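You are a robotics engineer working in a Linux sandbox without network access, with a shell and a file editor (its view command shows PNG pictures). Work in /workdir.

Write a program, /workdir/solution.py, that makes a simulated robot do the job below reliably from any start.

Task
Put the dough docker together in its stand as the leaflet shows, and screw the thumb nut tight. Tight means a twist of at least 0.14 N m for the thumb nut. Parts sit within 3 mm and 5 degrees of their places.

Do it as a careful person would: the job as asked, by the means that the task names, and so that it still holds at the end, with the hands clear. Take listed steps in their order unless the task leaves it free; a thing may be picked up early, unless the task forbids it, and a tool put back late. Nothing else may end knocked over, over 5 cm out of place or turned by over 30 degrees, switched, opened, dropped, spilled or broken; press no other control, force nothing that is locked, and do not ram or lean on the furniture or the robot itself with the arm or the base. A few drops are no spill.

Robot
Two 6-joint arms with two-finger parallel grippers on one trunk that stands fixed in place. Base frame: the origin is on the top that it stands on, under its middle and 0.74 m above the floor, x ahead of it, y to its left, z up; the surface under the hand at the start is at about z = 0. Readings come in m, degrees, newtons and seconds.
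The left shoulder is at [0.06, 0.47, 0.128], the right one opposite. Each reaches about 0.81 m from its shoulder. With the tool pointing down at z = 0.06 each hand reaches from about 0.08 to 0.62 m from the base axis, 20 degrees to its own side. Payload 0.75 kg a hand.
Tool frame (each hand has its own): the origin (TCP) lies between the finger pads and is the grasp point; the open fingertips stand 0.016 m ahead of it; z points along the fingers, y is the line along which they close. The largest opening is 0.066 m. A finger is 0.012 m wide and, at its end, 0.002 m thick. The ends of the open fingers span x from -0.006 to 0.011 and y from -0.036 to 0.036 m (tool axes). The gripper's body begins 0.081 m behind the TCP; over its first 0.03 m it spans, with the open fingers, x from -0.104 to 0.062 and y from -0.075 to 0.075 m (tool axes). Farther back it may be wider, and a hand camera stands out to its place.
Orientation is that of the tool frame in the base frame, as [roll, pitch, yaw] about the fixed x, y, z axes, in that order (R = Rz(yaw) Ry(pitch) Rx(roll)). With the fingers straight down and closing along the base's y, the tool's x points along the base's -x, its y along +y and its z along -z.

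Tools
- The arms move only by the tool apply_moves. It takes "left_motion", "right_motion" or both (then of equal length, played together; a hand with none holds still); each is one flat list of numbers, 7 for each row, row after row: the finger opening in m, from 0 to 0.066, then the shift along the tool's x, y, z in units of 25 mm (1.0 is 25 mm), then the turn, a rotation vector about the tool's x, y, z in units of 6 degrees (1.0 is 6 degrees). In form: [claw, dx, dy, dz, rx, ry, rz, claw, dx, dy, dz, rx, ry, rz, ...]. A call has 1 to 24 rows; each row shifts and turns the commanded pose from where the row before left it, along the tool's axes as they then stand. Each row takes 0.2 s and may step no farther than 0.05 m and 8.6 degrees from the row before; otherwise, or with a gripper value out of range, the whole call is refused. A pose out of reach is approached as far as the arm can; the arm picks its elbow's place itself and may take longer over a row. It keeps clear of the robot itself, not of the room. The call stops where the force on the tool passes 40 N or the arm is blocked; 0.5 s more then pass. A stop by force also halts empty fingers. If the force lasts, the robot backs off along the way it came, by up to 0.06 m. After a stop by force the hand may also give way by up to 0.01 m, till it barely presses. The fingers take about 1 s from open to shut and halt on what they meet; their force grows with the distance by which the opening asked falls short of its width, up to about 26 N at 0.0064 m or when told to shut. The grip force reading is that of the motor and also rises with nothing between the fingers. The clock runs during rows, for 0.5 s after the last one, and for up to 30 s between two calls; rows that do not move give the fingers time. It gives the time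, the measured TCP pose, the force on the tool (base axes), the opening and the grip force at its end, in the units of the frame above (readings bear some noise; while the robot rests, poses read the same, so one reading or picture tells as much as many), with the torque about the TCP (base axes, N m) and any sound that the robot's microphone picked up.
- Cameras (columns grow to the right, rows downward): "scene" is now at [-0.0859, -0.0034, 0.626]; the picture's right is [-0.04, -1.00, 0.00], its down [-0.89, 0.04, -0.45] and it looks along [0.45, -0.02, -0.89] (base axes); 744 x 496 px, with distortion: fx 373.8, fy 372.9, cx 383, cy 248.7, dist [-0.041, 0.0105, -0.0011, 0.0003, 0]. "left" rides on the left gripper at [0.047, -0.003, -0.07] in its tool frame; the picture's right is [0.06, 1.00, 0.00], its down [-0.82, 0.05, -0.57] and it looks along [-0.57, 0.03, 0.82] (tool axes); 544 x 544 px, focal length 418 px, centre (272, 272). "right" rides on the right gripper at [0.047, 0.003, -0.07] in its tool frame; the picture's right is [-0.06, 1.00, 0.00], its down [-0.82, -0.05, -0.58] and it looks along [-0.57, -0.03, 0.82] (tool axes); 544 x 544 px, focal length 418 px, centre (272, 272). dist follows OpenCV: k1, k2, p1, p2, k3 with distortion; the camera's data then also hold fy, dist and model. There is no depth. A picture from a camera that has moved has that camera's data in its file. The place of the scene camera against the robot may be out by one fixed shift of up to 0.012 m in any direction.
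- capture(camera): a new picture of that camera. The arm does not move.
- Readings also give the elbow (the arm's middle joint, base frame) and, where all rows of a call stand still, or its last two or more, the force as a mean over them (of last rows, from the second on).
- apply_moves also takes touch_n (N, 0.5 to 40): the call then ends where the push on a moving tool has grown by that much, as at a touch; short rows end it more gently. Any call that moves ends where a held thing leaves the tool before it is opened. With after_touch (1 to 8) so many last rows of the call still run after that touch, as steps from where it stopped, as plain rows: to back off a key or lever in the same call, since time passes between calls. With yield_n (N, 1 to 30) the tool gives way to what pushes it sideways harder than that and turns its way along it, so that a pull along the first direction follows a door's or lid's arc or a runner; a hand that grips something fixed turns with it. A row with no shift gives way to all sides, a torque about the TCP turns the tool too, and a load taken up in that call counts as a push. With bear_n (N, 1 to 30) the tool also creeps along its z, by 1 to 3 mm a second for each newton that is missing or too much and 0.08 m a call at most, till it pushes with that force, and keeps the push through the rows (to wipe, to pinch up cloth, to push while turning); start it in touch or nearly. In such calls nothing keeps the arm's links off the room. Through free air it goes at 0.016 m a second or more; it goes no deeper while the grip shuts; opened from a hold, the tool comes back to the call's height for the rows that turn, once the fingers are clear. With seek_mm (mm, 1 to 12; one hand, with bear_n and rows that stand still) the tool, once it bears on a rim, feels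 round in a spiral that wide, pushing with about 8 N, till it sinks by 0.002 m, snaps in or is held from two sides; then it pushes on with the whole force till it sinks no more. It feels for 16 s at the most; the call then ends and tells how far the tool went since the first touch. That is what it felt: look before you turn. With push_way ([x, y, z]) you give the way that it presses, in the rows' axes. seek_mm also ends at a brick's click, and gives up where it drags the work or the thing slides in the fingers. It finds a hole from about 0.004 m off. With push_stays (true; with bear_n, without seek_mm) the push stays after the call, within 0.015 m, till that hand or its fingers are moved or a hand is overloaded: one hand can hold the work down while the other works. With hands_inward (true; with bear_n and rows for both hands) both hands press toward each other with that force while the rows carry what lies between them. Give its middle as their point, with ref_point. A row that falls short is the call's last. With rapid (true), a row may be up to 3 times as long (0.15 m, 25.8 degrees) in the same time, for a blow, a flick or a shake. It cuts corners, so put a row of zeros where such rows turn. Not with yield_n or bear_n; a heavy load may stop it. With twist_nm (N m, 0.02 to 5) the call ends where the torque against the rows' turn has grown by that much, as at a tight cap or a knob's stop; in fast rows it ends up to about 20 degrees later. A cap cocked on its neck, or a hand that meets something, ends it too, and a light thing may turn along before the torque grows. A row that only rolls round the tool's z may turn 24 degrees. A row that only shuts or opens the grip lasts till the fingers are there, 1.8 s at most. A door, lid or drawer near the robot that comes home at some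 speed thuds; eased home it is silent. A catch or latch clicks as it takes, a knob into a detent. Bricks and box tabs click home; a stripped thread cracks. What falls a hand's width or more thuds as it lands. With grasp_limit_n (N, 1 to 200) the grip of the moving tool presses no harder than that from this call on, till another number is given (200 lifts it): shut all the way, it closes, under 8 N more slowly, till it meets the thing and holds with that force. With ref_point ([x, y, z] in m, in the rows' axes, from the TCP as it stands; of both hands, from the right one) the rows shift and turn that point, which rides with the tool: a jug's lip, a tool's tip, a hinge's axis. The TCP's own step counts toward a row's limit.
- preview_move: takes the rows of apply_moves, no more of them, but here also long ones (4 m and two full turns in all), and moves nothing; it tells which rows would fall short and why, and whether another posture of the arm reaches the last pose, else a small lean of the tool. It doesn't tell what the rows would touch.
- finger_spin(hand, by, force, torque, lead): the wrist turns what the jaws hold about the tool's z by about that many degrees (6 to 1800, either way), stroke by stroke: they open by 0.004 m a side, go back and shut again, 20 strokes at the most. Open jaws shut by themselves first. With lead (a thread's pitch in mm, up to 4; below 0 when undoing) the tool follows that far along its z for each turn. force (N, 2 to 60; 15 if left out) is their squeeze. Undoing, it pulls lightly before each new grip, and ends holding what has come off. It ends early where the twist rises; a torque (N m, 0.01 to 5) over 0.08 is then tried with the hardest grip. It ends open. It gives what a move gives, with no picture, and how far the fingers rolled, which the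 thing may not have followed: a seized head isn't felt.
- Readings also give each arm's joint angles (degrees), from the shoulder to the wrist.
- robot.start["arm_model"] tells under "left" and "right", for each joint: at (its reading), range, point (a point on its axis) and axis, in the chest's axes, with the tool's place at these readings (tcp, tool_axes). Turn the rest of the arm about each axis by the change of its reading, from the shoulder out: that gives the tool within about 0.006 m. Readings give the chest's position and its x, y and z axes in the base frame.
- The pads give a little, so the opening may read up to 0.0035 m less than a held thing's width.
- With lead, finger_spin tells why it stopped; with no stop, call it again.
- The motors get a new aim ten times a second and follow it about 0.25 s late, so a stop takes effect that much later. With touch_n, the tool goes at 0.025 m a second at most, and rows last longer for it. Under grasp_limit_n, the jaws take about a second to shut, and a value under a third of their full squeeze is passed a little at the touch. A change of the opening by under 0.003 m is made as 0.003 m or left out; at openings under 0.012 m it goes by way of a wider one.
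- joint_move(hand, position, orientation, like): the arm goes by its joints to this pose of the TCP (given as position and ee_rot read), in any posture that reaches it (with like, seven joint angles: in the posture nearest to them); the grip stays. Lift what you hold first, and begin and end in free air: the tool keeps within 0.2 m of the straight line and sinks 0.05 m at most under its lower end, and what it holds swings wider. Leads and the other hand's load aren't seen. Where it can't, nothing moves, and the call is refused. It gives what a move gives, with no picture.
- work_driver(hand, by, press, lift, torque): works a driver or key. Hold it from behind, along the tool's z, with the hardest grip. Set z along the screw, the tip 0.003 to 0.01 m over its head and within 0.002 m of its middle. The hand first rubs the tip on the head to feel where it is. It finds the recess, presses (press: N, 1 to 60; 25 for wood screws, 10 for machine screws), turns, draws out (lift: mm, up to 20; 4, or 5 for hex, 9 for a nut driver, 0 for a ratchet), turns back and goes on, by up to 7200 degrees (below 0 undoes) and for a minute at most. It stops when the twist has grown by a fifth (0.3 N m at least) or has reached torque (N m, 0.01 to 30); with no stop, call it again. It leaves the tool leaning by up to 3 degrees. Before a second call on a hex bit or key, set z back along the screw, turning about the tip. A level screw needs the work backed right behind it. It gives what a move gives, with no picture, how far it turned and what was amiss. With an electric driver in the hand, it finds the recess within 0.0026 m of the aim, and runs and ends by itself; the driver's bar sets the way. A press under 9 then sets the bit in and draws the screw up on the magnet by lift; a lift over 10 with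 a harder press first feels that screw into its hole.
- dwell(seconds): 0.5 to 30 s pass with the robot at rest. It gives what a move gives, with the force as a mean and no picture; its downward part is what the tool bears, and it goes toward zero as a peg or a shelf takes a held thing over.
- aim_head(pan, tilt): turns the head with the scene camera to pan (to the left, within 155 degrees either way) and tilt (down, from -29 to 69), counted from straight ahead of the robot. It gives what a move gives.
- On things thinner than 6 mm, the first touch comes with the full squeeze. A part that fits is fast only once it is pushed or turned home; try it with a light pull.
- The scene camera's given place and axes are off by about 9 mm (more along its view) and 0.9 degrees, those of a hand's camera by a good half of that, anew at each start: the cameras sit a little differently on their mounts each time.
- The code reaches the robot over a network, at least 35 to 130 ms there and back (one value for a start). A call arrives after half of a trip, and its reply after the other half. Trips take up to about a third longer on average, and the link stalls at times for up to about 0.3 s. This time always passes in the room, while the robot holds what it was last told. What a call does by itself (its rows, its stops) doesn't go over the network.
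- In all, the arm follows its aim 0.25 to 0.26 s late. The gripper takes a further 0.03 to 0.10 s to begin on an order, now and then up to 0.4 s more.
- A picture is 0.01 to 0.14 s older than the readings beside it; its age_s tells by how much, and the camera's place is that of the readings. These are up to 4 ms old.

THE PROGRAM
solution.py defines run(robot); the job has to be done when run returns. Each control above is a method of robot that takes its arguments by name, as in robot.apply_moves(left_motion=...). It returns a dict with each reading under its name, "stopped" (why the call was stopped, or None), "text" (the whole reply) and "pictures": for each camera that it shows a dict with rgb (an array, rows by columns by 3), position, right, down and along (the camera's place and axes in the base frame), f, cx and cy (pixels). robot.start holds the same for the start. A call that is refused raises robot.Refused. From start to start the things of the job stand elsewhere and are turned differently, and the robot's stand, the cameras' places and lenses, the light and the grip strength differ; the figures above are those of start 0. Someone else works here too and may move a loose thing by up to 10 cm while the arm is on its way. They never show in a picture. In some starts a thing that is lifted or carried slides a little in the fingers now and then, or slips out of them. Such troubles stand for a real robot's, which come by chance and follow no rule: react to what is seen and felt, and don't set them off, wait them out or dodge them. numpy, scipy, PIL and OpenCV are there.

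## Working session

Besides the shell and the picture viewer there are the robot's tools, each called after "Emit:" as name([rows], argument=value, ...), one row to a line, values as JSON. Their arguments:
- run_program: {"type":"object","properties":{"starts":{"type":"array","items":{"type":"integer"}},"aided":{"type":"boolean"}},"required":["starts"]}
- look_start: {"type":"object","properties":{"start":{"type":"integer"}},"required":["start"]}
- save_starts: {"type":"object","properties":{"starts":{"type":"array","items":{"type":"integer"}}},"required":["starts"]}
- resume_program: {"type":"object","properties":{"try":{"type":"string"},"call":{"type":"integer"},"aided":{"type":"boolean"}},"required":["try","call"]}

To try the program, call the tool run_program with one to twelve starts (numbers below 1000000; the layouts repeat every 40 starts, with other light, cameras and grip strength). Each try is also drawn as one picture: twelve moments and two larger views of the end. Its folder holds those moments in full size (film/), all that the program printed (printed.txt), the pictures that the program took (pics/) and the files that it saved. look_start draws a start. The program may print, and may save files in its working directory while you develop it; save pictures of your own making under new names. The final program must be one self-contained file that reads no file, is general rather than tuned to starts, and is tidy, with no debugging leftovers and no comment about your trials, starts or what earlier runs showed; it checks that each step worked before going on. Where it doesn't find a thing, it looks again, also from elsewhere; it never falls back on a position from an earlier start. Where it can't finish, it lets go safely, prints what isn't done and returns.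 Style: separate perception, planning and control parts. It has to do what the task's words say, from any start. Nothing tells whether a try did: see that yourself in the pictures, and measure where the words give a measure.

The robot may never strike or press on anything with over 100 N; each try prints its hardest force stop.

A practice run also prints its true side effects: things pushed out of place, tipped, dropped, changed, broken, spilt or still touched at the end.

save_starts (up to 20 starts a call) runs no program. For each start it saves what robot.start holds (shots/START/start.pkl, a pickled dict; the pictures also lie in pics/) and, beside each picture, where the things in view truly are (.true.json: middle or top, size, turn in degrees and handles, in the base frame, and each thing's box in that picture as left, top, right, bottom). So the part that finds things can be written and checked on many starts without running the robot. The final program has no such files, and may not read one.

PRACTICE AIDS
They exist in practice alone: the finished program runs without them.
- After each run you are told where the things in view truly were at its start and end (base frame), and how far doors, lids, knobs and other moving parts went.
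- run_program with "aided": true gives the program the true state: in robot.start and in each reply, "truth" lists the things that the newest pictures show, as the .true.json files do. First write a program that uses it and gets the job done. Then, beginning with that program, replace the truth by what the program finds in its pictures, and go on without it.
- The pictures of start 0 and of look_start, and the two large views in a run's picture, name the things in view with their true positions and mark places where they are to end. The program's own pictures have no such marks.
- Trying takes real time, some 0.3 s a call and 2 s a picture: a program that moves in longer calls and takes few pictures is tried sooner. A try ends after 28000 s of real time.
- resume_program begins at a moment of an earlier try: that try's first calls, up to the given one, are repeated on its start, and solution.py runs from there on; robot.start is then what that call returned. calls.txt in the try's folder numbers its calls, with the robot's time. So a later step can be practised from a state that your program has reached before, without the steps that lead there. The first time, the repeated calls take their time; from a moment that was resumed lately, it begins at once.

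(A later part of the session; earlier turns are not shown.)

```bash
cd /workdir/dev; cat src/65_grasps.py
```

```text
# =============================================================================
# Planning: what is on the bench, and how to take, lay down, thread and screw
# =============================================================================

LEAST_SPOT = {WHEEL: 0.12, RING: 0.15, BUSH: 0.09, NUT: 0.03}


class Bench:
    """What is known of the bench: the fixtures, the parts on the axle and those still lying about."""

    def __init__(self, survey):
        self.survey = survey
        self.mounted = []
        self.loose = []
        self.cloth = np.zeros((0, 3))
        self.false_spots, self.troublesome = [], []

    @property
    def stand(self):
        return self.survey.frame("stand")

    @property
    def stack_top(self):
        return SHOULDER_HEIGHT + sum(kind.height for kind in self.mounted)

    def seat(self, kind):
        """Where the next part comes to lie on the axle."""
        return self.stand @ Pose((*AXLE_TIP[:2], self.stack_top + kind.height / 2))

    def upright_solids(self):
        return standing_solids(self.survey) + axle_solids(self.survey, self.mounted)

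    def solids(self, without=None, padding=0.003):
        """All that a hand has to keep off, but for any loose part at one point."""
        parts = [part_solid(part, padding) for part in self.loose
                 if without is None or np.linalg.norm((part.pose.p - without)[:2]) > part.kind.radius + 0.008]
        cloth = [cylinder(Pose(point * (1, 1, 0)), 0.018, 0, 0.02) for point in self.cloth]
        return ground_solids(self.survey) + self.upright_solids() + parts + cloth

    def candidates(self, view, spots):
        """Those spots of a view that can be loose parts, the likeliest first."""
        upright, boards = Obstacles(self.upright_solids()), Obstacles(ground_solids(self.survey)[:2])
        likely = []
        for spot in spots:
            point = spot.pose.p
            hidden = upright.distances(np.linspace(point, view.pose.p, 120)).min() < 0.003
            known = any(kind is spot.kind and np.linalg.norm(point - other) < 0.015 for kind, other in self.false_spots)
            support = spot.support * (0.4 if boards.distances(point[None])[0] > 0.035 else 1)
            if support > LEAST_SPOT[spot.kind] and point[0] > -0.09 and abs(point[1]) < 0.5 and not hidden and not known:
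                likely.append(Part(spot.kind, spot.pose, support))
        return sorted(likely, key=lambda spot: -spot.support)

    def update(self, view):
        """Take in a new picture of the scene camera."""
        self.survey.track(view)
        plan = Plan(view)
        spots = self.candidates(view, plan.parts())
        self.loose = [spot for kind in KINDS for spot in [s for s in spots if s.kind is kind][:self.still_needed(kind)]]
        self.cloth = np.array([point for point in plan.cloth_points() if abs(point[1]) < 0.46]).reshape(-1, 3)

    def still_needed(self, kind):
        return LEAFLET_ORDER.count(kind) - self.mounted.count(kind)

    def easiest(self, kind):
        """The loose part of a kind to go for next, or None."""
        def burden(spot):
            failures = sum(np.linalg.norm((spot.pose.p - point)[:2]) < 0.02 for point in self.troublesome)
            return failures - min(spot.support, 0.2) * 4 - spot.pose.p[0]

        return min((spot for spot in self.loose if spot.kind is kind), key=burden, default=None)

    def neighbour(self, spot):
        """The loose part that is likeliest to be in the way of a hand reaching for another, or None."""
        def distance(other):
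            return np.linalg.norm(other.pose.p - spot.pose.p - 0.05 * EX)

        return min((other for other in self.loose if other is not spot and distance(other) < 0.1), key=distance, default=None)


PINCH = np.array([0.0035, 0.0, 0.0125])              # the point between the pads that meets a part's axis
# Leans of the fingers against a part's axis, the best first, with which it is held firmly and can be threaded.
THREADING_LEANS = {WHEEL: np.array([15, 9, 21, 3]) * DEG, NUT: np.array([12, 18, 6, 24, 30, 36]) * DEG,
                   RING: np.array([24, 30, 18, 36, 41]) * DEG, BUSH: np.array([24, 30, 18, 36, 41]) * DEG}
ALL_LEANS = np.array(sorted(range(-177, 180, 3), key=lambda lean: abs(lean - 20))) * DEG
SLANTS = np.array([0, -3.5, 3.5, -7, 7]) * DEG
STEEPEST_TOOL = -0.38                                # the least downward share of the fingers' direction


class Visit:
    """A tight tool pose and the pose in free air from which a straight line leads to it."""

    def __init__(self, tool, free):
        self.tool, self.free = tool, free

    def resembles(self, other):
        step = self.tool.inv @ other.tool
        return np.linalg.norm(step.p) < 0.006 and np.linalg.norm(rotvec(step.R)) < 9 * DEG


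def open_for(kind):
    return min(MAX_GAP, 2 * kind.radius + 0.016)


def awkwardness(q, start):
    """A cost for postures near a joint's limit or far from the present one."""
    return 0.3 * travel_cost(start, q) + max(0.0, 1 - joint_room(q) / (4 * DEG))


def visits(pilot, options, up, margin, most_rise):
    """Those of some (cost, tool, posture) that have room, once risen a little, and a way out."""
    base_rooms = (pilot.base_room(q) for _, _, q in options)
    likely = [(cost + 300 * max(0.0, 0.005 - room), tool, q) for (cost, tool, q), room in zip(options, base_rooms) if room > -0.004]
    roomy = []
    for cost, tool, q in sorted(likely, key=lambda option: option[0])[:900]:
        rise = max(0.0, margin - pilot.clearance(q)) / up[2]
        if rise < most_rise:
            roomy.append((cost + 40 * rise, tool.shifted(rise * up)))
    for _, tool in sorted(roomy, key=lambda option: option[0]):
        free = pilot.posture(tool, margin - 0.0003) is not None and pilot.way_out(tool, margin=margin - 0.001)
        if free:
            yield Visit(tool, free)


def grasp_turns(kind, lean, slants):
    """Turns about a part's axis at which it can be pinched, each with its slant from the best one.

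    A wheel is taken between two pins on each side, or by single pins where the fingers lean too far for that.
    """
    if kind is not WHEEL:
        return [(turn * DEG, 0.0) for turn in range(0, 360, 4 if len(slants) > 1 else 10)]
    first = PIN_PITCH / 2 if takes_between_pins(lean) else 0.0
    return [(first + k * PIN_PITCH + slant, slant) for k in range(12) for slant in slants]


def takes_between_pins(lean):
    return -10 * DEG < lean < 26 * DEG


def grasps(pilot, part, leans, start, slants=(0.0,), asides=(0.0,), most_rise=0.0037):
    """Ways to pinch a part across its diameter, the best first.

    They may be a little askew, or off to one side, so that a finger sweeps the part to the middle as it shuts.
    """
    options = []
    for (rank, lean), skew in itertools.product(enumerate(leans), (0.0,) if part.kind is WHEEL else 3 * np.array(slants)):
        in_part = rot(EX * skew) @ tool_attitude(0, lean)
        for (turn, slant), aside in itertools.product(grasp_turns(part.kind, lean, slants), asides):
            attitude = part.pose.R @ rot(EZ * turn) @ in_part
            tool = Pose(part.pose.p - attitude @ (PINCH + aside * EY), attitude)
            q = pilot.model.motors(tool) if attitude[2, 2] < STEEPEST_TOOL and abs(attitude[2, 1]) < 0.6 else None
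            if q is not None:
                flaws = 3 * abs(attitude[2, 1]) + 3 * abs(skew) + 6 * abs(slant) + 2 * max(0.0, -attitude[2, 0])
                options.append((0.1 * min(rank, 4) + 0.02 * rank + flaws + awkwardness(q, start), tool, q))
    up = part.pose.axis if part.tilt < 60 * DEG else EZ
    return visits(pilot, options, up, 0.0004 if part.kind is WHEEL else 0.001, most_rise)


def clear_spots(bench, model, kind, near):
    """Points on the boards with room for a part and the fingers, the handiest first."""
    spots = []
    for name in ("blue", "yellow"):
        length, width = (size / 2 - kind.radius - 0.008 for size in SLABS[name][:2])
        grid = itertools.product(np.linspace(-length, length, 13), np.linspace(-width, width, 7), [BOARD_HEIGHT])
        spots += list(bench.survey.frame(name) @ np.array(list(grid)))
    others = Obstacles(bench.solids(without=near)[len(SLABS) + 1:])
    options = []
    for spot, room in zip(spots, others.distances(np.array(spots) + (0, 0, 0.008)) - kind.radius):
        q = inverse(model.hand, Pose(spot, tool_attitude(0, 0)))
        if q is not None and room > 0.006:
            options.append((np.linalg.norm(spot - near) - 6 * min(room, 0.025) + max(0.0, q[0] - 70 * DEG), spot))
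    return [spot for _, spot in sorted(options, key=lambda option: option[0])]


def lay_downs(pilot, held, spots, start):
    """Ways to set the part in the hand down on some spots, as nearly flat as can be."""
    level = Pose(R=rot(EZ * math.atan2(held.pose.R[1, 1], held.pose.R[1, 0])))
    for tilt, spot in itertools.product(np.array([0, 15, 30, 45, 70, 90]) * DEG, spots):
        height = held.kind.radius * math.sin(tilt) + held.kind.height / 2 * math.cos(tilt)
        options = []
        for face in (Pose(),) if held.kind is NUT else (Pose(), TURNED_OVER):
            for turn, tip in itertools.product(np.arange(24) * 15 * DEG, {-tilt, tilt}):
                lying = Pose(spot + EZ * (height + 0.001), rot(EZ * turn) @ rot(EX * tip))
                tool = lying @ (held.pose @ level @ face).inv
                q = pilot.model.motors(tool) if tool.axis[2] < STEEPEST_TOOL else None
                if q is not None:
                    options.append((awkwardness(q, start), tool, q))
        yield from itertools.islice(visits(pilot, options, EZ, 0.0015, 0.004), 3)


LOOK_HEIGHT = 0.02                                   # of a part over the axle's tip while the tip is sought
THREADING_DEPTH = 0.02


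def on_tip(held, tip, attitude):
    """The tool pose in which the part in the hand just meets the axle's tip."""
    return Pose(tip + EZ * held.kind.height / 2, attitude) @ held.pose.inv


def tip_lookouts(pilot, view, held, tip, level):
    """Tool poses near one at the tip, the best first, from which the camera of a view sees it past the part in the hand."""
    body, options, chosen = Obstacles([part_solid(held)]), [], []
    for shift in itertools.product(np.arange(-9, 10) * 0.005, np.arange(-9, 10) * 0.005, [LOOK_HEIGHT]):
        seen = level.shifted(shift).inv @ tip
        in_camera = view.mount.inv @ seen
        room = min(body.distances(np.linspace(view.mount.p, seen, 40)).min(), 0.008)
        while room > 0.004 and not view.sees(view.pixels(in_camera), (room + 0.002) * view.f / in_camera[2]):
            room -= 0.001
        if room > 0.004:
            between_fingers = unit(in_camera)[1] > unit(view.mount.inv @ held.pose.p)[1]
            options.append((np.linalg.norm(shift) - 4 * room + 0.02 * between_fingers, level.shifted(shift)))
    for _, lookout in sorted(options, key=lambda option: option[0]):
        if all(np.linalg.norm(lookout.p - other.p) > 0.012 for other in chosen) and pilot.posture(lookout, 0.006) is not None:
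            chosen.append(lookout)
    return chosen[:4]


def threading_attitudes(pilot, held, tip, stand):
    """Upright attitudes in which the part in the hand can go on the axle; a wheel's pins line up with the stand."""
    options = []
    for turn in np.arange(0, 2 * math.pi - 0.01, PIN_PITCH / (1 if held.kind is WHEEL else 2)):
        attitude = stand.R @ rot(EZ * turn)
        level = on_tip(held, tip, attitude)
        poses = level, level.shifted(-THREADING_DEPTH * EZ), level.shifted(LOOK_HEIGHT * EZ)
        postures = [pilot.posture(pose, 0.008) for pose in poses]
        if all(q is not None for q in postures):
            q = postures[0]
            cramped = max(max(0.0, 1 - joint_room(p) / (3 * DEG)) for p in postures)
            options.append((2 * cramped + abs(q[3]) + 0.12 * gravity_torques(pilot.model.hand, q)[1] + 0.05 * abs(q[5]), attitude))
    return [attitude for _, attitude in sorted(options, key=lambda option: option[0])]


def threadable_leans(pilot, kind, tip, stand):
    """Those leans of a grasp with which this arm can bring a part of a kind onto the axle."""
    in_hand = (Part(kind, Pose(PINCH, (rot(EZ * PIN_PITCH / 2) @ tool_attitude(0, lean)).T)) for lean in THREADING_LEANS[kind])
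    return [lean for lean, held in zip(THREADING_LEANS[kind], in_hand) if threading_attitudes(pilot, held, tip, stand)]


NUT_GRIP = np.array([0.0, 0.0, 0.01])                # the nut's middle lies on the last joint's axis
STROKE_START, STROKE = 150 * DEG, 280 * DEG


def clockwise(hand):
    """The sign of the last joint's motion that screws the nut on."""
    return -1 if hand == "left" else 1


def screwing_pose(pilot, centre):
    """The most nearly upright tool pose at the start of a stroke round the nut, as (lean, pose), or None."""
    for lean, turn in itertools.product(np.arange(0, 9, 0.75) * DEG, range(0, 360, 15)):
        attitude = rot(heading(turn * DEG) * lean) @ tool_attitude(0, 0)
        q = inverse(pilot.model.hand, Pose(centre - attitude @ NUT_GRIP, attitude))
        if q is not None:
            attitude = attitude @ rot(EZ * (-STROKE_START - clockwise(pilot.model.hand) * q[5]))
            tool = Pose(centre - attitude @ NUT_GRIP, attitude)
            sweep = (tool @ Pose(R=rot(EZ * angle)) for angle in np.linspace(0, STROKE, 12))
            q = pilot.model.motors(tool)
            if q is not None and joint_room(q) > 0.2 * DEG and all(pilot.posture(pose, 0.01) is not None for pose in sweep):
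                return lean, tool
    return None
```

```bash
cd /workdir/dev; cat src/80_job.py
```

```text
# =============================================================================
# Control: the job
# =============================================================================

ATTEMPTS = 12                                        # for each part
CLOSE_VIEW = 0.15
LEAST_FIRST_SUPPORT = 0.4
LEAST_SUPPORT = {WHEEL: 0.42, RING: 0.55, BUSH: 0.55, NUT: 0.42}
LEAST_STACKED_SUPPORT = {WHEEL: 0.42, RING: 0.42, BUSH: 0.34, NUT: 0.55}
AT_PART = within(0.001, 0.0007, 2)
OVER_TIP = within(0.0005, 0.004, 1.5)
ALONG_AXLE = within(0.0004, 0.0015, 1.5)
ROUND_NUT = within(0.0006, 0.002, 1.2)
TWIST_AIM = 0.185                                    # N m: well over tight, too little to wring the frame out of its stand


class Job:
    def __init__(self, robot):
        self.robot = robot
        self.bench, self.arms = None, {}
        self.in_hand = {}
        self.tips = {}
        self.nut_heights = []
        self.tried = []

    # ---- getting about

    def pilot(self, arm, solids=None):
        held = self.in_hand.get(arm.hand)
        return Pilot(arm.model, solids or self.bench.solids(), arm.gap if held else max(arm.gap, arm.opening), held)

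    def back_off(self, arm, pilot=None):
        """Leave a tight place along a straight line."""
        pilot = pilot or self.pilot(arm)
        room = pilot.clearance(arm.q)
        if room < TRAVEL_MARGIN / 2:
            arm.glide(pilot.way_out(arm.pose, margin=min(0.0, room) - 0.002) or arm.pose.shifted(0.03 * EZ))
        if not arm.in_step:
            arm.synchronise()

    def try_travel(self, arm, pilot, goal, onwards=()):
        route = pilot.route(arm.q, goal)
        if route is None or not arm.allows(route + list(onwards)):
            say('  no route' if route is None else '  not allowed', arm.hand, (goal / DEG).round())  # DEV
            return False
        arm.follow(route)
        return True

    def travel(self, arm, goals, solids=None):
        """Go to the first of some postures to which there is a way."""
        pilot = self.pilot(arm, solids)
        self.back_off(arm, pilot)
        if not any(self.try_travel(arm, pilot, goal) for goal in itertools.islice(goals, 10)):
            raise Setback(f"the {arm.hand} arm finds no way")

    def approach(self, arm, options):
        """Go to the free end of the first of some visits to which there is a way; gives that visit or None."""
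        pilot = self.pilot(arm)
        self.back_off(arm, pilot)
        for visit in itertools.islice(options, 30):
            if self.try_travel(arm, pilot, arm.model.motors(visit.free), [arm.model.motors(visit.tool)]):
                return visit
        return None

    def park(self):
        for arm in self.arms.values():
            if np.abs(arm.q - PARKED).max() > 3 * DEG:
                self.travel(arm, [PARKED])

    def scene_view(self):
        picture = self.robot.capture(camera="scene")["pictures"]["scene"]
        PICS.append(('scene', picture, 0, NOW[0].get('time_s'), None))  # DEV
        return View("scene", picture)

    def scan(self):
        self.park()
        self.bench.update(self.bench.survey.locate(self.scene_view()))

    # ---- getting ready

    def find_bench(self):
        """Find the fixtures, turning the head if they don't show at once."""
        view = View("scene", self.robot.start["pictures"]["scene"])
        for pan, tilt in ((0, 62), (0, 52), (20, 60), (-20, 60), (None, None)):
            places = find_fixtures(view)
            if places:
                survey = Survey(places)
                survey.fit([view], (6, 3))
                return Bench(survey)
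            if pan is not None:
                self.robot.aim_head(pan=pan, tilt=tilt)
                view = self.scene_view()
        raise Setback("the stand and the boards are not to be seen")

    def survey_views(self, arm, targets, count):
        """Look at some points of the table from widely differing postures."""
        solids = self.bench.solids() + [box(Pose(), (-1, -1, 0), (1, 1, 0.03))]
        pilot = self.pilot(arm, solids)
        for q in survey_postures(pilot, targets, arm.q, count):
            if self.attempt(self.try_travel, arm, pilot, q):
                yield arm.look()

    def set_up(self):
        """Find the bench, and measure the errors of the arms and cameras against it."""
        self.bench = self.find_bench()
        survey = self.bench.survey
        self.arms = {hand: Arm(self.robot, hand, survey) for hand in HANDS}
        for arm in self.arms.values():
            self.try_travel(arm, self.pilot(arm), PARKED)
            arm.synchronise()
        views = []
        for count in (9, 13):
            for arm, board in zip(self.arms.values(), ("blue", "yellow")):
                corners = np.array(list(itertools.product((-0.35, 0.35), (-0.35, 0.35), [0]))) * SLABS[board]
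                views += self.survey_views(arm, [*(survey.frame(board) @ corners), self.bench.stand @ (0, 0.05, 0)], count)
                self.park()
            agreement = survey.calibrate(views + [self.scene_view()])
            say('cal', {h: round(float(a), 2) for h, a in agreement.items()}, len(views))  # DEV
            rec('cal', x=survey._pack())  # DEV
            if min(agreement.values()) > 0.7:
                return
        raise Setback("the cameras' pictures do not agree on where things are")

    # ---- finding and taking a part

    def search(self, kind):
        """Look for a part all over the table with the hand cameras."""
        say('SEARCH', kind.name)  # DEV
        for arm in self.arms.values():
            side = 1 if arm.hand == "left" else -1
            targets = [np.array([x, side * y, 0]) for x in (0.02, 0.14, 0.27) for y in (0.03, 0.18, 0.34)]
            arm.open(MAX_GAP)
            for view in self.survey_views(arm, targets, 12):
                spots = self.bench.candidates(view, Plan(view).spots(kind))
                if spots:
                    self.park()
                    return spots[0]
            self.park()
        self.bench.false_spots.clear()
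        raise Setback(f"no {kind.name} is to be found")

    def inspect(self, arm, spot):
        """The exact pose of a part, from two close views."""
        kind, point, views, points = spot.kind, spot.pose.p, [], []
        arm.opening = open_for(kind)
        for _ in range(2):
            self.travel(arm, viewpoints(self.pilot(arm), point, arm.q, CLOSE_VIEW, [view.pose.p - point for view in views]))
            views.append(arm.look())
            points += [p for p in [spot_near(views[-1], kind, point)] if p is not None]
            point = points[0] if points else point
        part = measure_part(views, kind, point)
        say('inspect', arm.hand, mm(part.pose.p), 'off', mm(part.pose.p - spot.pose.p), 'tilt %.0f s%.2f' % (part.tilt / DEG, part.support), len(points))  # DEV
        rec('inspect', kind=kind.name, pose=part.pose, support=part.support, spot=spot.pose.p)  # DEV
        if part.support < LEAST_FIRST_SUPPORT:
            self.bench.false_spots.append((kind, spot.pose.p))
            raise Setback(f"there is no {kind.name} where one seemed to lie")
        return part

    def check_held(self, arm, view):
        """Measure anew how the part lies in the hand."""
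        before = self.in_hand[arm.hand]
        held = find_held(view, before)
        say('  held', desc(held), 'gap', mm(arm.gap))  # DEV
        rec('held', kind=held.kind.name, pose=held.pose, before=before.pose, support=held.support, gap=arm.gap)  # DEV
        if held.support < LEAST_SUPPORT[held.kind] or not fits_gap(held.kind, arm.gap):
            raise Setback(f"the {held.kind.name} does not sit well in the fingers")
        self.in_hand[arm.hand] = held
        return held

    def take(self, arm, part, visit):
        """From the free end of a visit, look once more, go in, pinch the part and lift it."""
        kind = part.kind
        now = find_again(arm.look(), part)
        say('  again', mm(now.pose.p - part.pose.p), 's%.2f' % now.support)  # DEV
        rec('again', kind=kind.name, pose=now.pose, before=part.pose, support=now.support)  # DEV
        if now.support < LEAST_SUPPORT[kind]:
            raise Setback(f"the {kind.name} is no longer where it was")
        goal = now.pose @ part.pose.inv @ visit.tool
        arm.glide(goal.shifted(0.004 * unit(visit.free.p - visit.tool.p)))
        arm.settle(goal, PINCH, AT_PART, 3)
        short = (arm.pose @ PINCH - goal @ PINCH)[2]
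        if 0.0015 < short < 0.005:                   # the fingertips have met the board
            say('  met board', mm(short))  # DEV
            goal = goal.shifted(EZ * (short + 0.0005))
        arm.settle(goal, PINCH, AT_PART, 3)
        if np.linalg.norm(goal @ PINCH - arm.pose @ PINCH) > 0.003:
            raise Setback(f"the fingers did not get round the {kind.name}")
        expected = Part(kind, arm.pose.inv @ now.pose)
        arm.grip(GENTLE_GRIP)
        say('  gap', mm(arm.gap), 'expect', desc(expected))  # DEV
        if not fits_gap(kind, arm.gap):
            raise Setback(f"the fingers missed the {kind.name}")
        arm.grip(WHEEL_GRIP if kind is WHEEL else FULL_GRIP)
        expected.pose.p[1] = 0
        self.in_hand[arm.hand] = expected
        arm.glide(visit.free)

    def lay_down(self, arm):
        """Set the part in the hand on a clear spot of a board."""
        held = self.in_hand[arm.hand]
        spots = clear_spots(self.bench, arm.model, held.kind, arm.pose.p * (1, 1, 0))[:24:3]
        fingers = Pilot(arm.model, self.bench.solids(), arm.gap + 0.005)
        visit = self.approach(arm, lay_downs(fingers, held, spots, arm.q))
        if visit is None:
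            raise Setback(f"there is no place to lay the {held.kind.name} down")
        say('lay down', mm(visit.tool @ held.pose.p), 'tilt %.0f' % (Part(held.kind, visit.tool @ held.pose).tilt / DEG))  # DEV
        arm.glide(visit.tool.shifted(0.003 * EZ))
        arm.settle(visit.tool, held.pose.p, within(0.003, 0.0012, 4), 3)
        self.let_go(arm)
        arm.glide(visit.free)

    def let_go(self, arm):
        held = self.in_hand.pop(arm.hand)
        arm.open(open_for(held.kind))

    def tip_for(self, arm):
        """Where this arm last found the axle's tip, or where the stand's place puts it."""
        return self.bench.stand @ self.tips.get(arm.hand, AXLE_TIP)

    def grasp_options(self, arm, part):
        """Sets of grasps, each with whether it suits the axle; the later ones only serve to move a part."""
        def pilot(opening, padding):
            return Pilot(arm.model, self.bench.solids(part.pose.p, padding), opening)

        wide, narrow = pilot(open_for(part.kind), 0.003), pilot(min(MAX_GAP, 2 * part.kind.radius + 0.01), -0.002)
        at_axle = Pilot(arm.model, standing_solids(self.bench.survey), 2 * part.kind.radius)
        leans = threadable_leans(at_axle, part.kind, self.tip_for(arm), self.bench.stand)
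        yield True, wide, grasps(wide, part, leans, arm.q)
        yield True, narrow, grasps(narrow, part, leans, arm.q)
        yield False, narrow, grasps(narrow, part, ALL_LEANS, arm.q)
        gaping, aside = pilot(MAX_GAP, 0.0), MAX_GAP / 2 - part.kind.radius - 0.004
        if part.kind is not WHEEL:
            yield False, gaping, grasps(gaping, part, ALL_LEANS, arm.q, asides=(-aside, aside))
        yield False, narrow, grasps(narrow, part, ALL_LEANS, arm.q, SLANTS, most_rise=0.0055)
        yield False, gaping, grasps(gaping, part, ALL_LEANS, arm.q, SLANTS, (-aside, aside), 0.0055)

    def approach_part(self, arm, part):
        """Go to the start of a grasp not yet tried; gives it and whether it suits the axle, or None."""
        for suits_axle, pilot, options in self.grasp_options(arm, part):
            arm.opening = pilot.gap
            visit = self.approach(arm, (option for option in options if not any(map(option.resembles, self.tried))))
            if visit:
                say('  grasp', suits_axle, mm(pilot.gap), (arm.q / DEG).round())  # DEV
                self.tried.append(visit)
                return visit, suits_axle
        return None

    def pick(self, spot):
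        """Pick up the part at a spot; gives the arm and whether its grasp suits the axle, or None."""
        say('=====', len(self.bench.mounted), spot.kind.name, mm(spot.pose.p), 's%.2f' % spot.support, 'loose', len(self.bench.loose))  # DEV
        self.bench.troublesome.append(spot.pose.p)
        for arm in sorted(self.arms.values(), key=lambda a: np.linalg.norm(a.pose.p - spot.pose.p)):
            if next(viewpoints(self.pilot(arm), spot.pose.p, arm.q, CLOSE_VIEW), None) is None:
                continue
            part = self.inspect(arm, spot)
            self.bench.loose = [part if other is spot else other for other in self.bench.loose]
            grasp = self.approach_part(arm, part)
            if grasp:
                visit, suits_axle = grasp
                self.take(arm, part, visit)
                self.bench.loose = [other for other in self.bench.loose if other is not part]
                self.check_held(arm, arm.look())
                self.tried.clear()
                return arm, suits_axle
            self.park()
        self.tried.clear()
        return None

    def fetch(self, kind):
        """Take a part in a grasp that suits the axle, and give the arm.

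        Failing that, move the part or one in its way to a better place, and give None.
        """
        self.scan()
        spot = self.bench.easiest(kind) or self.search(kind)
        neighbour = self.bench.neighbour(spot)
        taken = self.pick(spot) or neighbour and self.pick(neighbour)
        if not taken:
            raise Setback(f"neither hand can take the {kind.name}")
        arm, suits_axle = taken
        if suits_axle and self.in_hand[arm.hand].kind is kind:
            return arm
        self.lay_down(arm)
        return None

    # ---- threading

    def go_to_axle(self, arm):
        """Bring the part in the hand beside the axle's tip; gives the attitude that it is to go on in, and lookouts."""
        held, tip = self.in_hand[arm.hand], self.tip_for(arm)
        pilot = self.pilot(arm)
        self.back_off(arm, pilot)
        for attitude in threading_attitudes(self.pilot(arm, standing_solids(self.bench.survey)), held, tip, self.bench.stand):
            level = on_tip(held, tip, attitude)
            lookouts = tip_lookouts(pilot, arm.view, held, tip, level)
            if lookouts and self.try_travel(arm, pilot, arm.model.motors(lookouts[0]), [arm.model.motors(level)]):
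                say('at axle', (arm.q / DEG).round(), [mm((l.inv @ tip)).round() for l in lookouts[:2]])  # DEV
                return attitude, lookouts
        raise Setback(f"the {held.kind.name} cannot be brought to the axle like this")

    def sight_tip(self, arm, lookouts):
        """Look for the axle's tip until two findings agree; gives it or None."""
        guess = self.tip_for(arm)
        findings = [guess] if arm.hand in self.tips else []
        for lookout in lookouts:
            if np.linalg.norm(lookout.p - arm.pose.p) > 0.008:
                arm.glide(lookout)
            view = arm.look()
            self.check_held(arm, view)
            tip, clarity = find_tip(view, guess, 0.007)
            say('  tip', mm(tip - self.bench.stand @ AXLE_TIP), '%.1f' % clarity)  # DEV
            rec('tip', tip=tip, guess=guess, clarity=clarity)  # DEV
            if clarity > 5:
                if any(np.linalg.norm(tip - other) < 0.0015 for other in findings):
                    self.tips[arm.hand] = self.bench.stand.inv @ tip
                    return tip
                findings.append(tip)
        return None

    def lower(self, arm, level, depth):
        """Lower the part in the hand onto the axle in short steps; gives how far it got past the tip."""
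        point = self.in_hand[arm.hand].pose.p

        def sunk():
            return (level @ point - arm.pose @ point)[2]

        arm.glide(level.shifted(0.011 * EZ))
        arm.settle(level.shifted(0.007 * EZ), point, OVER_TIP)
        arm.nudge(level.shifted(0.0025 * EZ), point, ALONG_AXLE)
        say('  hover', mm(level @ point - arm.pose @ point))  # DEV
        stalls = 0
        while sunk() < depth - 0.003 and stalls < 2:
            before = sunk()
            arm.nudge(level.shifted(-min(depth, before + 0.007) * EZ), point, ALONG_AXLE)
            say('  down', mm(level @ point - arm.pose @ point), arm.reply[arm.hand + '_contact_force'])  # DEV
            stalls += sunk() < before + 0.002
        return sunk()

    def thread(self, arm):
        """Put the part in the hand on the axle and let it go; gives True."""
        kind = self.in_hand[arm.hand].kind
        for _ in range(4):
            attitude, lookouts = self.go_to_axle(arm)
            tip = self.sight_tip(arm, lookouts)
            if tip is None:
                self.tips.pop(arm.hand, None)
                self.scan()
                continue
            level = on_tip(self.in_hand[arm.hand], tip, attitude)
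            depth = min(THREADING_DEPTH, tip[2] - self.bench.stack_top - 0.002)
            try:
                self.lower(arm, level, depth)
                held = self.check_held(arm, arm.look())
                offset = arm.pose @ held.pose.p - EZ * kind.height / 2 - tip
                say('  on', mm(offset))  # DEV
                if np.hypot(*offset[:2]) < 0.004 and offset[2] < (0.005 if kind is NUT else -0.009):
                    self.let_go(arm)
                    return True
            finally:
                if arm.hand in self.in_hand and not fits_gap(kind, arm.gap):
                    self.let_go(arm)
                arm.glide(arm.pose.shifted(EZ * (level.p[2] + LOOK_HEIGHT - arm.pose.p[2])))
        raise Setback(f"the {kind.name} does not go on the axle")

    def is_on_axle(self, arm, kind):
        """Whether a part lies on top of the stack, as seen from up to three sides."""
        seat = self.seat_for(arm, kind)
        solids = self.bench.solids() + [part_solid(Part(kind, seat), 0.002)]
        sights = [EZ]
        for _ in range(3):
            self.travel(arm, viewpoints(self.pilot(arm, solids), seat.p, arm.q, CLOSE_VIEW + 0.01, sights), solids)
            view = arm.look()
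            part = find_stacked(view, kind, seat)
            say('stack', mm(part.pose.p - seat.p), 's%.2f' % part.support, 'sight %.0f' % (angle_between(view.pose.p - seat.p, EZ) / DEG))  # DEV
            rec('stack', kind=kind.name, seat=seat, pose=part.pose, support=part.support, n=len(self.bench.mounted))  # DEV
            if part.support > LEAST_STACKED_SUPPORT[kind]:
                return True
            sights.append(view.pose.p - seat.p)
        return False

    def seat_for(self, arm, kind):
        """Where this arm is to expect the next part on the axle."""
        seat = self.bench.seat(kind).shifted((self.tip_for(arm) - self.bench.stand @ AXLE_TIP) * (1, 1, 0))
        return seat.shifted(EZ * (THREAD_LENGTH - self.nut_sunk)) if kind is NUT else seat

    # ---- setbacks

    def attempt(self, step, *arguments):
        """Carry out a step; after a setback, tidy up and give None."""
        try:
            return step(*arguments)
        except Setback as setback:
            print(f"Setback: {setback}.")
            say('SETBACK', setback)  # DEV
            self.recover()
            return None

    def recover(self):
        """Put down what is still held, open the fingers and withdraw."""
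        for arm, step in itertools.product(self.arms.values(), (self.put_back, self.release, self.back_off)):
            try:
                step(arm)
            except Setback as setback:
                print(f"While withdrawing: {setback}.")
                say('SETBACK in recovery', setback)  # DEV

    def put_back(self, arm):
        if arm.hand in self.in_hand and arm.gap > 0.004:
            self.lay_down(arm)

    def release(self, arm):
        self.in_hand.pop(arm.hand, None)
        if arm.opening == 0:
            arm.open(min(MAX_GAP, max(arm.gap + 0.012, 0.036)))

    # ---- screwing

    @property
    def nut_sunk(self):
        return self.nut_heights[0] - self.nut_heights[-1] if self.nut_heights else 0.0

    def screwing_arm(self):
        """The arm that can stand most nearly upright over the nut, and its tool's pose there."""
        solids, centre = standing_solids(self.bench.survey), self.bench.seat(NUT).p + EZ * THREAD_LENGTH
        options = {arm: screwing_pose(Pilot(arm.model, solids, open_for(NUT)), centre) for arm in self.arms.values()}
        if not any(options.values()):
            raise Setback("neither hand can turn the nut")
        arm = min((arm for arm in options if options[arm]), key=lambda a: options[a][0])
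        say('screw', arm.hand, 'lean %.1f' % (options[arm][0] / DEG))  # DEV
        return arm, options[arm][1]

    def see_nut(self, arm, expected):
        nut = find_stacked(arm.look(), NUT, expected)
        say('nut', mm(nut.pose.p), 'tilt %.1f s%.2f' % (nut.tilt / DEG, nut.support))  # DEV
        rec('nut', pose=nut.pose, support=nut.support)  # DEV
        if nut.support < LEAST_STACKED_SUPPORT[NUT]:
            raise Setback("the nut is not where it was on the axle")
        return nut.pose

    def grip_nut(self, arm, centre, attitude):
        goal = Pose(centre - attitude @ NUT_GRIP, attitude)
        if np.linalg.norm(goal.p - arm.pose.p) > 0.008:
            arm.glide(goal.shifted(0.004 * EZ))
        arm.settle(goal, NUT_GRIP, ROUND_NUT)
        if np.hypot(*(arm.pose @ NUT_GRIP - centre)[:2]) > 0.002:
            raise Setback("the fingers did not get round the nut")
        arm.grip(FULL_GRIP)
        if not fits_gap(NUT, arm.gap):
            raise Setback("the fingers missed the nut")

    def wind_up(self, arm, friction):
        """Turn on in small steps until the twist is as aimed for or rises no more; gives the twist that was reached."""
        twists = []
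        while len(twists) < 16 and (len(twists) < 5 or max(twists[-3:]) > max(twists[:-3]) + 0.005):
            arm.roll(1.2 * DEG, 1.2 * DEG)
            twists.append(arm.steady_twist() - friction)
            say('    wind %.3f' % twists[-1], (arm.q / DEG).round(1), arm.reply[arm.hand + '_contact_force'], arm.reply[arm.hand + '_ft_torque'], mm(arm.gap), [(t['centre'], t['yaw'], t['tilt']) for t in arm.reply.get('truth', []) if 'nut' in t['name']])  # DEV
            if twists[-1] > TWIST_AIM:
                break
        say('  wind up', np.round(twists, 2), 'grip', arm.reply[arm.hand + '_finger_force'])  # DEV
        return max(twists)

    def stroke(self, arm, friction):
        """Turn the gripped nut for one stroke or until it resists; gives the twist that was reached."""
        step = (6 if self.nut_sunk < 0.65 * THREAD_LENGTH else 3.5) * DEG
        while True:
            left = STROKE - STROKE_START - clockwise(arm.hand) * arm.q[5]
            if left < 10 * DEG or arm.roll(left, step, twist_nm=0.1):
                return 0.0
            twist = self.wind_up(arm, friction)
            if twist > 0.7 * TIGHT:
                return twist

    def screw(self, arm, tool):
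        """Screw the nut down by strokes of the last joint and tighten it; gives the twist."""
        nut = self.seat_for(arm, NUT)
        self.park()
        arm.opening = open_for(NUT)
        self.travel(arm, [arm.model.motors(tool.shifted(0.04 * EZ), JOINT_LEEWAY)],
                    self.bench.solids() + [part_solid(Part(NUT, nut), 0.002)])
        friction = arm.wrist_friction()
        try:
            for _ in range(20):
                arm.roll(-STROKE_START - clockwise(arm.hand) * arm.q[5], 24 * DEG)
                nut = self.see_nut(arm, nut)
                self.nut_heights.append(nut.p[2])
                self.grip_nut(arm, nut.p, tool.R)
                if len(self.nut_heights) > 2 and self.nut_sunk < 0.001:      # the thread has not taken yet
                    say('  press')  # DEV
                    arm.glide(arm.pose.shifted(-0.002 * EZ))
                twist = self.stroke(arm, friction)
                say('  stroke', (arm.q / DEG).round(1), 'gap', mm(arm.gap), 'twist %.2f' % twist, 'sunk', mm(self.nut_sunk))  # DEV
                seated = self.nut_sunk > 0.55 * THREAD_LENGTH
                if twist and not seated:                                     # cross-threaded: undo it
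                    arm.roll(-STROKE_START - 15 * DEG - clockwise(arm.hand) * arm.q[5], 8 * DEG)
                arm.open(open_for(NUT))
                if seated and twist > 1.15 * TIGHT:
                    self.see_nut(arm, nut)
                    return twist
            raise Setback("the nut does not come tight")
        finally:
            arm.open(open_for(NUT))
            arm.glide(arm.pose.shifted(0.04 * EZ))

    # ---- the whole

    def mount(self, kind):
        """Get one more part onto the axle."""
        for _ in range(ATTEMPTS):
            arm = self.attempt(self.fetch, kind)
            if arm:
                threaded = self.attempt(self.thread, arm)
                seen = self.attempt(self.is_on_axle, arm, kind)
                if seen or threaded and not self.lies_about(kind):
                    return
        raise Setback(f"the {kind.name} could not be put on")

    def lies_about(self, kind):
        """Whether as many parts of a kind lie loose as before one was taken."""
        self.scan()
        say('COUNT', [round(spot.support, 2) for spot in self.bench.loose if spot.kind is kind])  # DEV
        return kind is NUT or sum(spot.kind is kind for spot in self.bench.loose) >= self.bench.still_needed(kind)

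    def fit_nut(self):
        """Put the nut on and screw it tight, starting anew if it comes off; gives the twist."""
        self.mount(NUT)
        for _ in range(4):
            arm, tool = self.screwing_arm()
            twist = self.attempt(self.screw, arm, tool)
            if twist:
                return twist
            if self.nut_sunk < 0.002 and not self.attempt(self.is_on_axle, arm, NUT):
                self.nut_heights.clear()
                self.mount(NUT)
        raise Setback("the nut could not be screwed tight")

    def assemble(self):
        self.set_up()
        for kind in LEAFLET_ORDER[:-1]:
            self.mount(kind)
            self.bench.mounted.append(kind)
        twist = self.fit_nut()
        self.bench.mounted.append(NUT)
        print(f"The docker is put together; the nut was tightened with {twist:.2f} N m.")


def run(robot):
    job = Job(robot)
    try:
        job.assemble()
    except Setback as setback:
        say('GAVE UP', setback)  # DEV
        job.recover()
        missing = LEAFLET_ORDER[len(job.bench.mounted):] if job.bench else LEAFLET_ORDER
        print(f"Not finished: {setback}. Still to be fitted: {', '.join(kind.name for kind in missing)}.")
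    job.attempt(job.park)
```

```bash
cd /workdir/dev; cat src/60_planning.py
```

```text
# =============================================================================
# Planning: what is in the way, and routes round it
# =============================================================================

TRAVEL_MARGIN = 0.014
# Sections through a finger: z, the span in x, the span in y beyond half the opening, and a padding.
FINGER_SECTIONS = np.array([[17, -1, 9, 0, 2, 0], [9, -4, 11, 1, 5, 0.3], [0, -7, 13, 2, 9, 1], [-11, -11, 15, 3, 14, 2],
                            [-24, -16, 20, 4, 19, 3.5], [-38, -21, 26, 5, 25, 5], [-52, -24, 28, 5, 29, 6],
                            [-66, -24, 28, 2, 32, 6]]) * MM
GRIPPER_BOXES = np.array([[[-21, -75, -104], [21, 75, -81]], [[-30, -30, -140], [25, 30, -104]],
                          [[-106, -21, -142], [-30, 21, -104]], [[40, -14, -92], [62, 14, -68]]]) * MM


def box_points(low, high, spacing):
    """Points on the faces of a box."""
    axes = [np.linspace(a, b, int(math.ceil((b - a) / spacing)) + 1) for a, b in zip(low, high)]
    points = np.array(list(itertools.product(*axes)))
    return points[np.any((points == low) | (points == high), axis=1)]


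def spheres(points, radius):
    return np.c_[points, np.full(len(points), radius)]


GRIPPER_BODY = np.vstack([spheres(box_points(low, high, 0.019), 0.007) for low, high in GRIPPER_BOXES]
                         + [spheres(np.outer([-0.15, -0.18, -0.205], EZ), 0.052)])


def finger_spheres(gap):
    return np.array([(x, side * (gap / 2 + y), z, padding) for z, x0, x1, y0, y1, padding in FINGER_SECTIONS
                     for x in (x0, (x0 + x1) / 2, x1) for y in (y0, y1) for side in (-1, 1)])


def part_spheres(part):
    """Spheres along a part's outer rim."""
    radius = part.kind.height / 2
    rim = np.array([heading(a) for a in np.arange(12) * PIN_PITCH]) * (part.kind.radius - 0.8 * radius)
    return spheres(part.pose @ rim, radius)


def box(frame, low, high):
    """A solid, as its pose, its half sizes and the radius by which its upright edges are rounded off."""
    return frame @ Pose(np.add(low, high) / 2), np.subtract(high, low) / 2, 0.0


def cylinder(frame, radius, bottom, top):
    return frame @ Pose(EZ * (bottom + top) / 2), EZ * (top - bottom) / 2, radius


def part_solid(part, padding=0.0):
    half = part.kind.height / 2 + padding
    return cylinder(part.pose, part.kind.radius + padding, -half, half)


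def ground_solids(survey):
    slabs = [box(survey.frame(name), (-x / 2, -y / 2, -0.02), (x / 2, y / 2, z)) for name, (x, y, z) in SLABS.items()]
    return slabs + [box(Pose(), (-2, -2, -1), (2, 2, 0))]


def axle_solids(survey, mounted):
    """The axle and the parts on it."""
    foot = survey.frame("stand") @ Pose(AXLE_TIP * (1, 1, 0))
    tops = SHOULDER_HEIGHT + np.cumsum([kind.height for kind in mounted])
    stack = [cylinder(foot, kind.radius, 0, top) for kind, top in zip(mounted, tops)]
    return stack[-3:] + [cylinder(foot, AXLE_RADIUS, 0, AXLE_TIP[2])]


def standing_solids(survey):
    """The stand with the docker's frame, the leaflet, and the robot's mast and bases."""
    stand = survey.frame("stand")
    sheet = survey.frame("leaflet") @ Pose(R=rot(EY * math.atan2(LEAFLET_RUN, LEAFLET_HEIGHT)))
    solids = [box(stand, low, high) for low, high in STAND_BOXES]
    solids += [box(sheet, (0, -LEAFLET_WIDTH / 2, 0), (0.1, LEAFLET_WIDTH / 2, math.hypot(LEAFLET_RUN, LEAFLET_HEIGHT))),
               cylinder(Pose(), 0.046, 0, 0.08), cylinder(Pose(R=rot(EY * -MAST_LEAN)), 0.036, 0, 0.6)]
    for foot in (Pose(SHOULDER * (1, 1, 0)), Pose(SHOULDER * (1, -1, 0))):
        solids += [cylinder(foot, 0.1, 0, 0.012), cylinder(foot, 0.062, 0, 0.17)]
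    return solids


class Obstacles:
    def __init__(self, solids):
        self.R = np.array([pose.R for pose, _, _ in solids])
        self.p = np.array([pose.p for pose, _, _ in solids])
        self.half = np.array([half for _, half, _ in solids])
        self.rounding = np.array([rounding for _, _, rounding in solids])

    def distances(self, points):
        """The distance of each point from the nearest solid, below zero inside one."""
        x, y, z = np.moveaxis(np.abs((points - self.p[:, None]) @ self.R) - self.half[:, None], 2, 0)

        def joined(a, b):
            return np.hypot(np.maximum(a, 0), np.maximum(b, 0)) + np.minimum(np.maximum(a, b), 0)

        return joined(joined(x, y) - self.rounding[:, None], z).min(axis=0)

    def clearance(self, balls):
        return np.min(self.distances(balls[:, :3]) - balls[:, 3])


ARM_BASE = Obstacles([box(Pose(SHOULDER * (1, 1, 0)), (-0.2, -0.102, 0), (0.102, 0.102, 0.082))])


def poses_between(start, end):
    turn = rotvec(end.R @ start.R.T)
    steps = int(max(np.linalg.norm(end.p - start.p) / 0.008, np.linalg.norm(turn) / (4 * DEG))) + 1
    return [start.nudged(np.r_[turn, end.p - start.p] * (k + 1) / steps) for k in range(steps)]


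class Pilot:
    """Plans for one arm, with its fingers at one opening and perhaps a part between them."""

    def __init__(self, model, solids, gap, held=None):
        self.model, self.obstacles, self.gap = model, Obstacles(solids), gap
        self.gripper = np.vstack([finger_spheres(gap), GRIPPER_BODY])
        self.balls = np.vstack([self.gripper, part_spheres(held)]) if held else self.gripper

    def clearance(self, q):
        _, joints, tool = chain(self.model.hand, q + self.model.bend(q))
        forearm = spheres(np.linspace(joints[2], joints[3], 8), 0.045)
        return self.obstacles.clearance(np.vstack([np.c_[tool @ self.balls[:, :3], self.balls[:, 3]], forearm]))

    def base_room(self, q):
        """Roughly how far the hand is from where the robot stops it for its own base."""
        return ARM_BASE.clearance(np.c_[forward("left", q) @ self.gripper[:, :3], self.gripper[:, 3]])

    def posture(self, pose, margin, leeway=0.0):
        """Motor angles for a pose that is in reach and has that much room, else None."""
        q = self.model.motors(pose, leeway)
        return q if q is not None and self.clearance(q) >= margin else None

    def line(self, start, end, margin):
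        """Motor angles along a straight line between two poses, or None."""
        path = []
        for pose in poses_between(start, end):
            path.append(self.posture(pose, margin, JOINT_LEEWAY))
            if path[-1] is None:
                return None
        return path

    def way_out(self, pose, least=0.03, margin=0.0):
        """A pose in free air that a straight line joins to a tight one, or None."""
        for length in (least, least + 0.025, least + 0.06):
            for direction in (unit(EZ - pose.axis), EZ, -pose.axis):
                free = pose.shifted(length * direction)
                if self.posture(free, TRAVEL_MARGIN) is not None and self.line(pose, free, margin):
                    return free
        return None

    def is_free(self, a, b, margin):
        """Whether the straight way between two postures keeps its margin all along."""
        sweep = np.abs(b - a) @ (0.55, 0.55, 0.45, 0.23, 0.23, 0.12) + 1e-9
        share = 0.0
        while share < 1:
            room = self.clearance(a + share * (b - a)) - margin
            if room < 0:
                return False
            share += (room + 0.006) / sweep
        return True

    def route(self, start, goal):
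        """Postures that lead from one posture to another through free air, or None."""
        margin = min(TRAVEL_MARGIN, self.clearance(start), self.clearance(goal)) - 0.002

        def raised(q):
            poses = (self.model.tool(q).shifted((-back, 0, up)) for up, back in ((0.05, 0), (0.1, 0), (0.17, 0), (0.1, 0.06)))
            postures = (self.posture(pose, TRAVEL_MARGIN) for pose in poses)
            return [[]] + [[p] for p in postures if p is not None and self.is_free(q, p, margin)]

        if self.is_free(start, goal, margin):
            return [goal]
        openings = itertools.product(raised(start), raised(goal))
        routes = [first + middle + last + [goal] for first, last in openings
                  for middle in ([], [np.r_[CROSSING[:5], start[5]]], [np.r_[CROSSING[:5], goal[5]]])]
        for route in sorted(routes, key=lambda r: sum(travel_cost(a, b) for a, b in zip([start] + r, r))):
            if all(self.is_free(a, b, margin) for a, b in zip([start] + route, route)):
                return route
        return None


CROSSING = np.array([55, -12, 92, 0, 100, 0]) * DEG      # high above the arm's own board
PARKED = np.array([35, -12, 94, 0, 98, 0]) * DEG         # out of the scene camera's way


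def travel_cost(a, b):
    return np.linalg.norm((b - a) * (1, 1, 1, 0.6, 0.6, 0.4))


def joint_room(q):
    """How far the nearest joint is from its limit."""
    return min(np.min(q - JOINT_LOW), np.min(JOINT_HIGH - q))


def facing(model, attitude, point, distance):
    """The tool pose from which its camera has a point at that distance, above the fingertips."""
    return Pose(point - attitude @ (model.mount @ (distance * unit((0, -0.25, 1)))), attitude)


def viewpoints(pilot, point, start, distance, earlier=()):
    """Postures with a clear sight of a point, from above and unlike some earlier lines of sight."""
    options = []
    for turn, lean, stretch in itertools.product(range(0, 360, 20), (-10, 5, 20, 32, 44), (1, 1.25, 1.6)):
        pose = facing(pilot.model, tool_attitude(turn * DEG, lean * DEG), point, distance * stretch)
        q, sight = pilot.model.motors(pose), pose @ pilot.model.mount.p - point
        if q is not None:
            likeness = max((max(0.0, 38 * DEG - angle_between(sight, other)) for other in earlier), default=0.0)
            options.append((awkwardness(q, start) + angle_between(sight, EZ) + 4 * likeness + stretch, q, sight))
    for _, q, sight in sorted(options, key=lambda option: option[0]):
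        line = point + np.linspace(0.035, np.linalg.norm(sight), 12)[:, None] * unit(sight)
        if pilot.clearance(q) > TRAVEL_MARGIN + 0.006 and pilot.obstacles.distances(line).min() > 0.012:
            yield q


def survey_postures(pilot, targets, start, count):
    """Widely differing postures from which the camera sees some of the targets."""
    poses = (facing(pilot.model, tool_attitude(turn * DEG, lean * DEG), target, distance)
             for target in targets for turn in range(0, 360, 40) for lean in (5, 25, 45) for distance in (0.2, 0.28))
    options = [q for q in (pilot.posture(pose, 0.04) for pose in poses) if q is not None and joint_room(q) > 2 * DEG]
    spread = np.array(options) * (1.5, 1.5, 1.5, 1, 1, 0.4)
    chosen = [int(np.argmin(np.linalg.norm(spread - spread.mean(0), axis=1)))]
    while len(chosen) < count:
        chosen.append(int(np.argmax(np.linalg.norm(spread[:, None] - spread[chosen], axis=2).min(1))))
    return sorted((options[k] for k in chosen), key=lambda q: q[5] * (1 if start[5] < 0 else -1))
```

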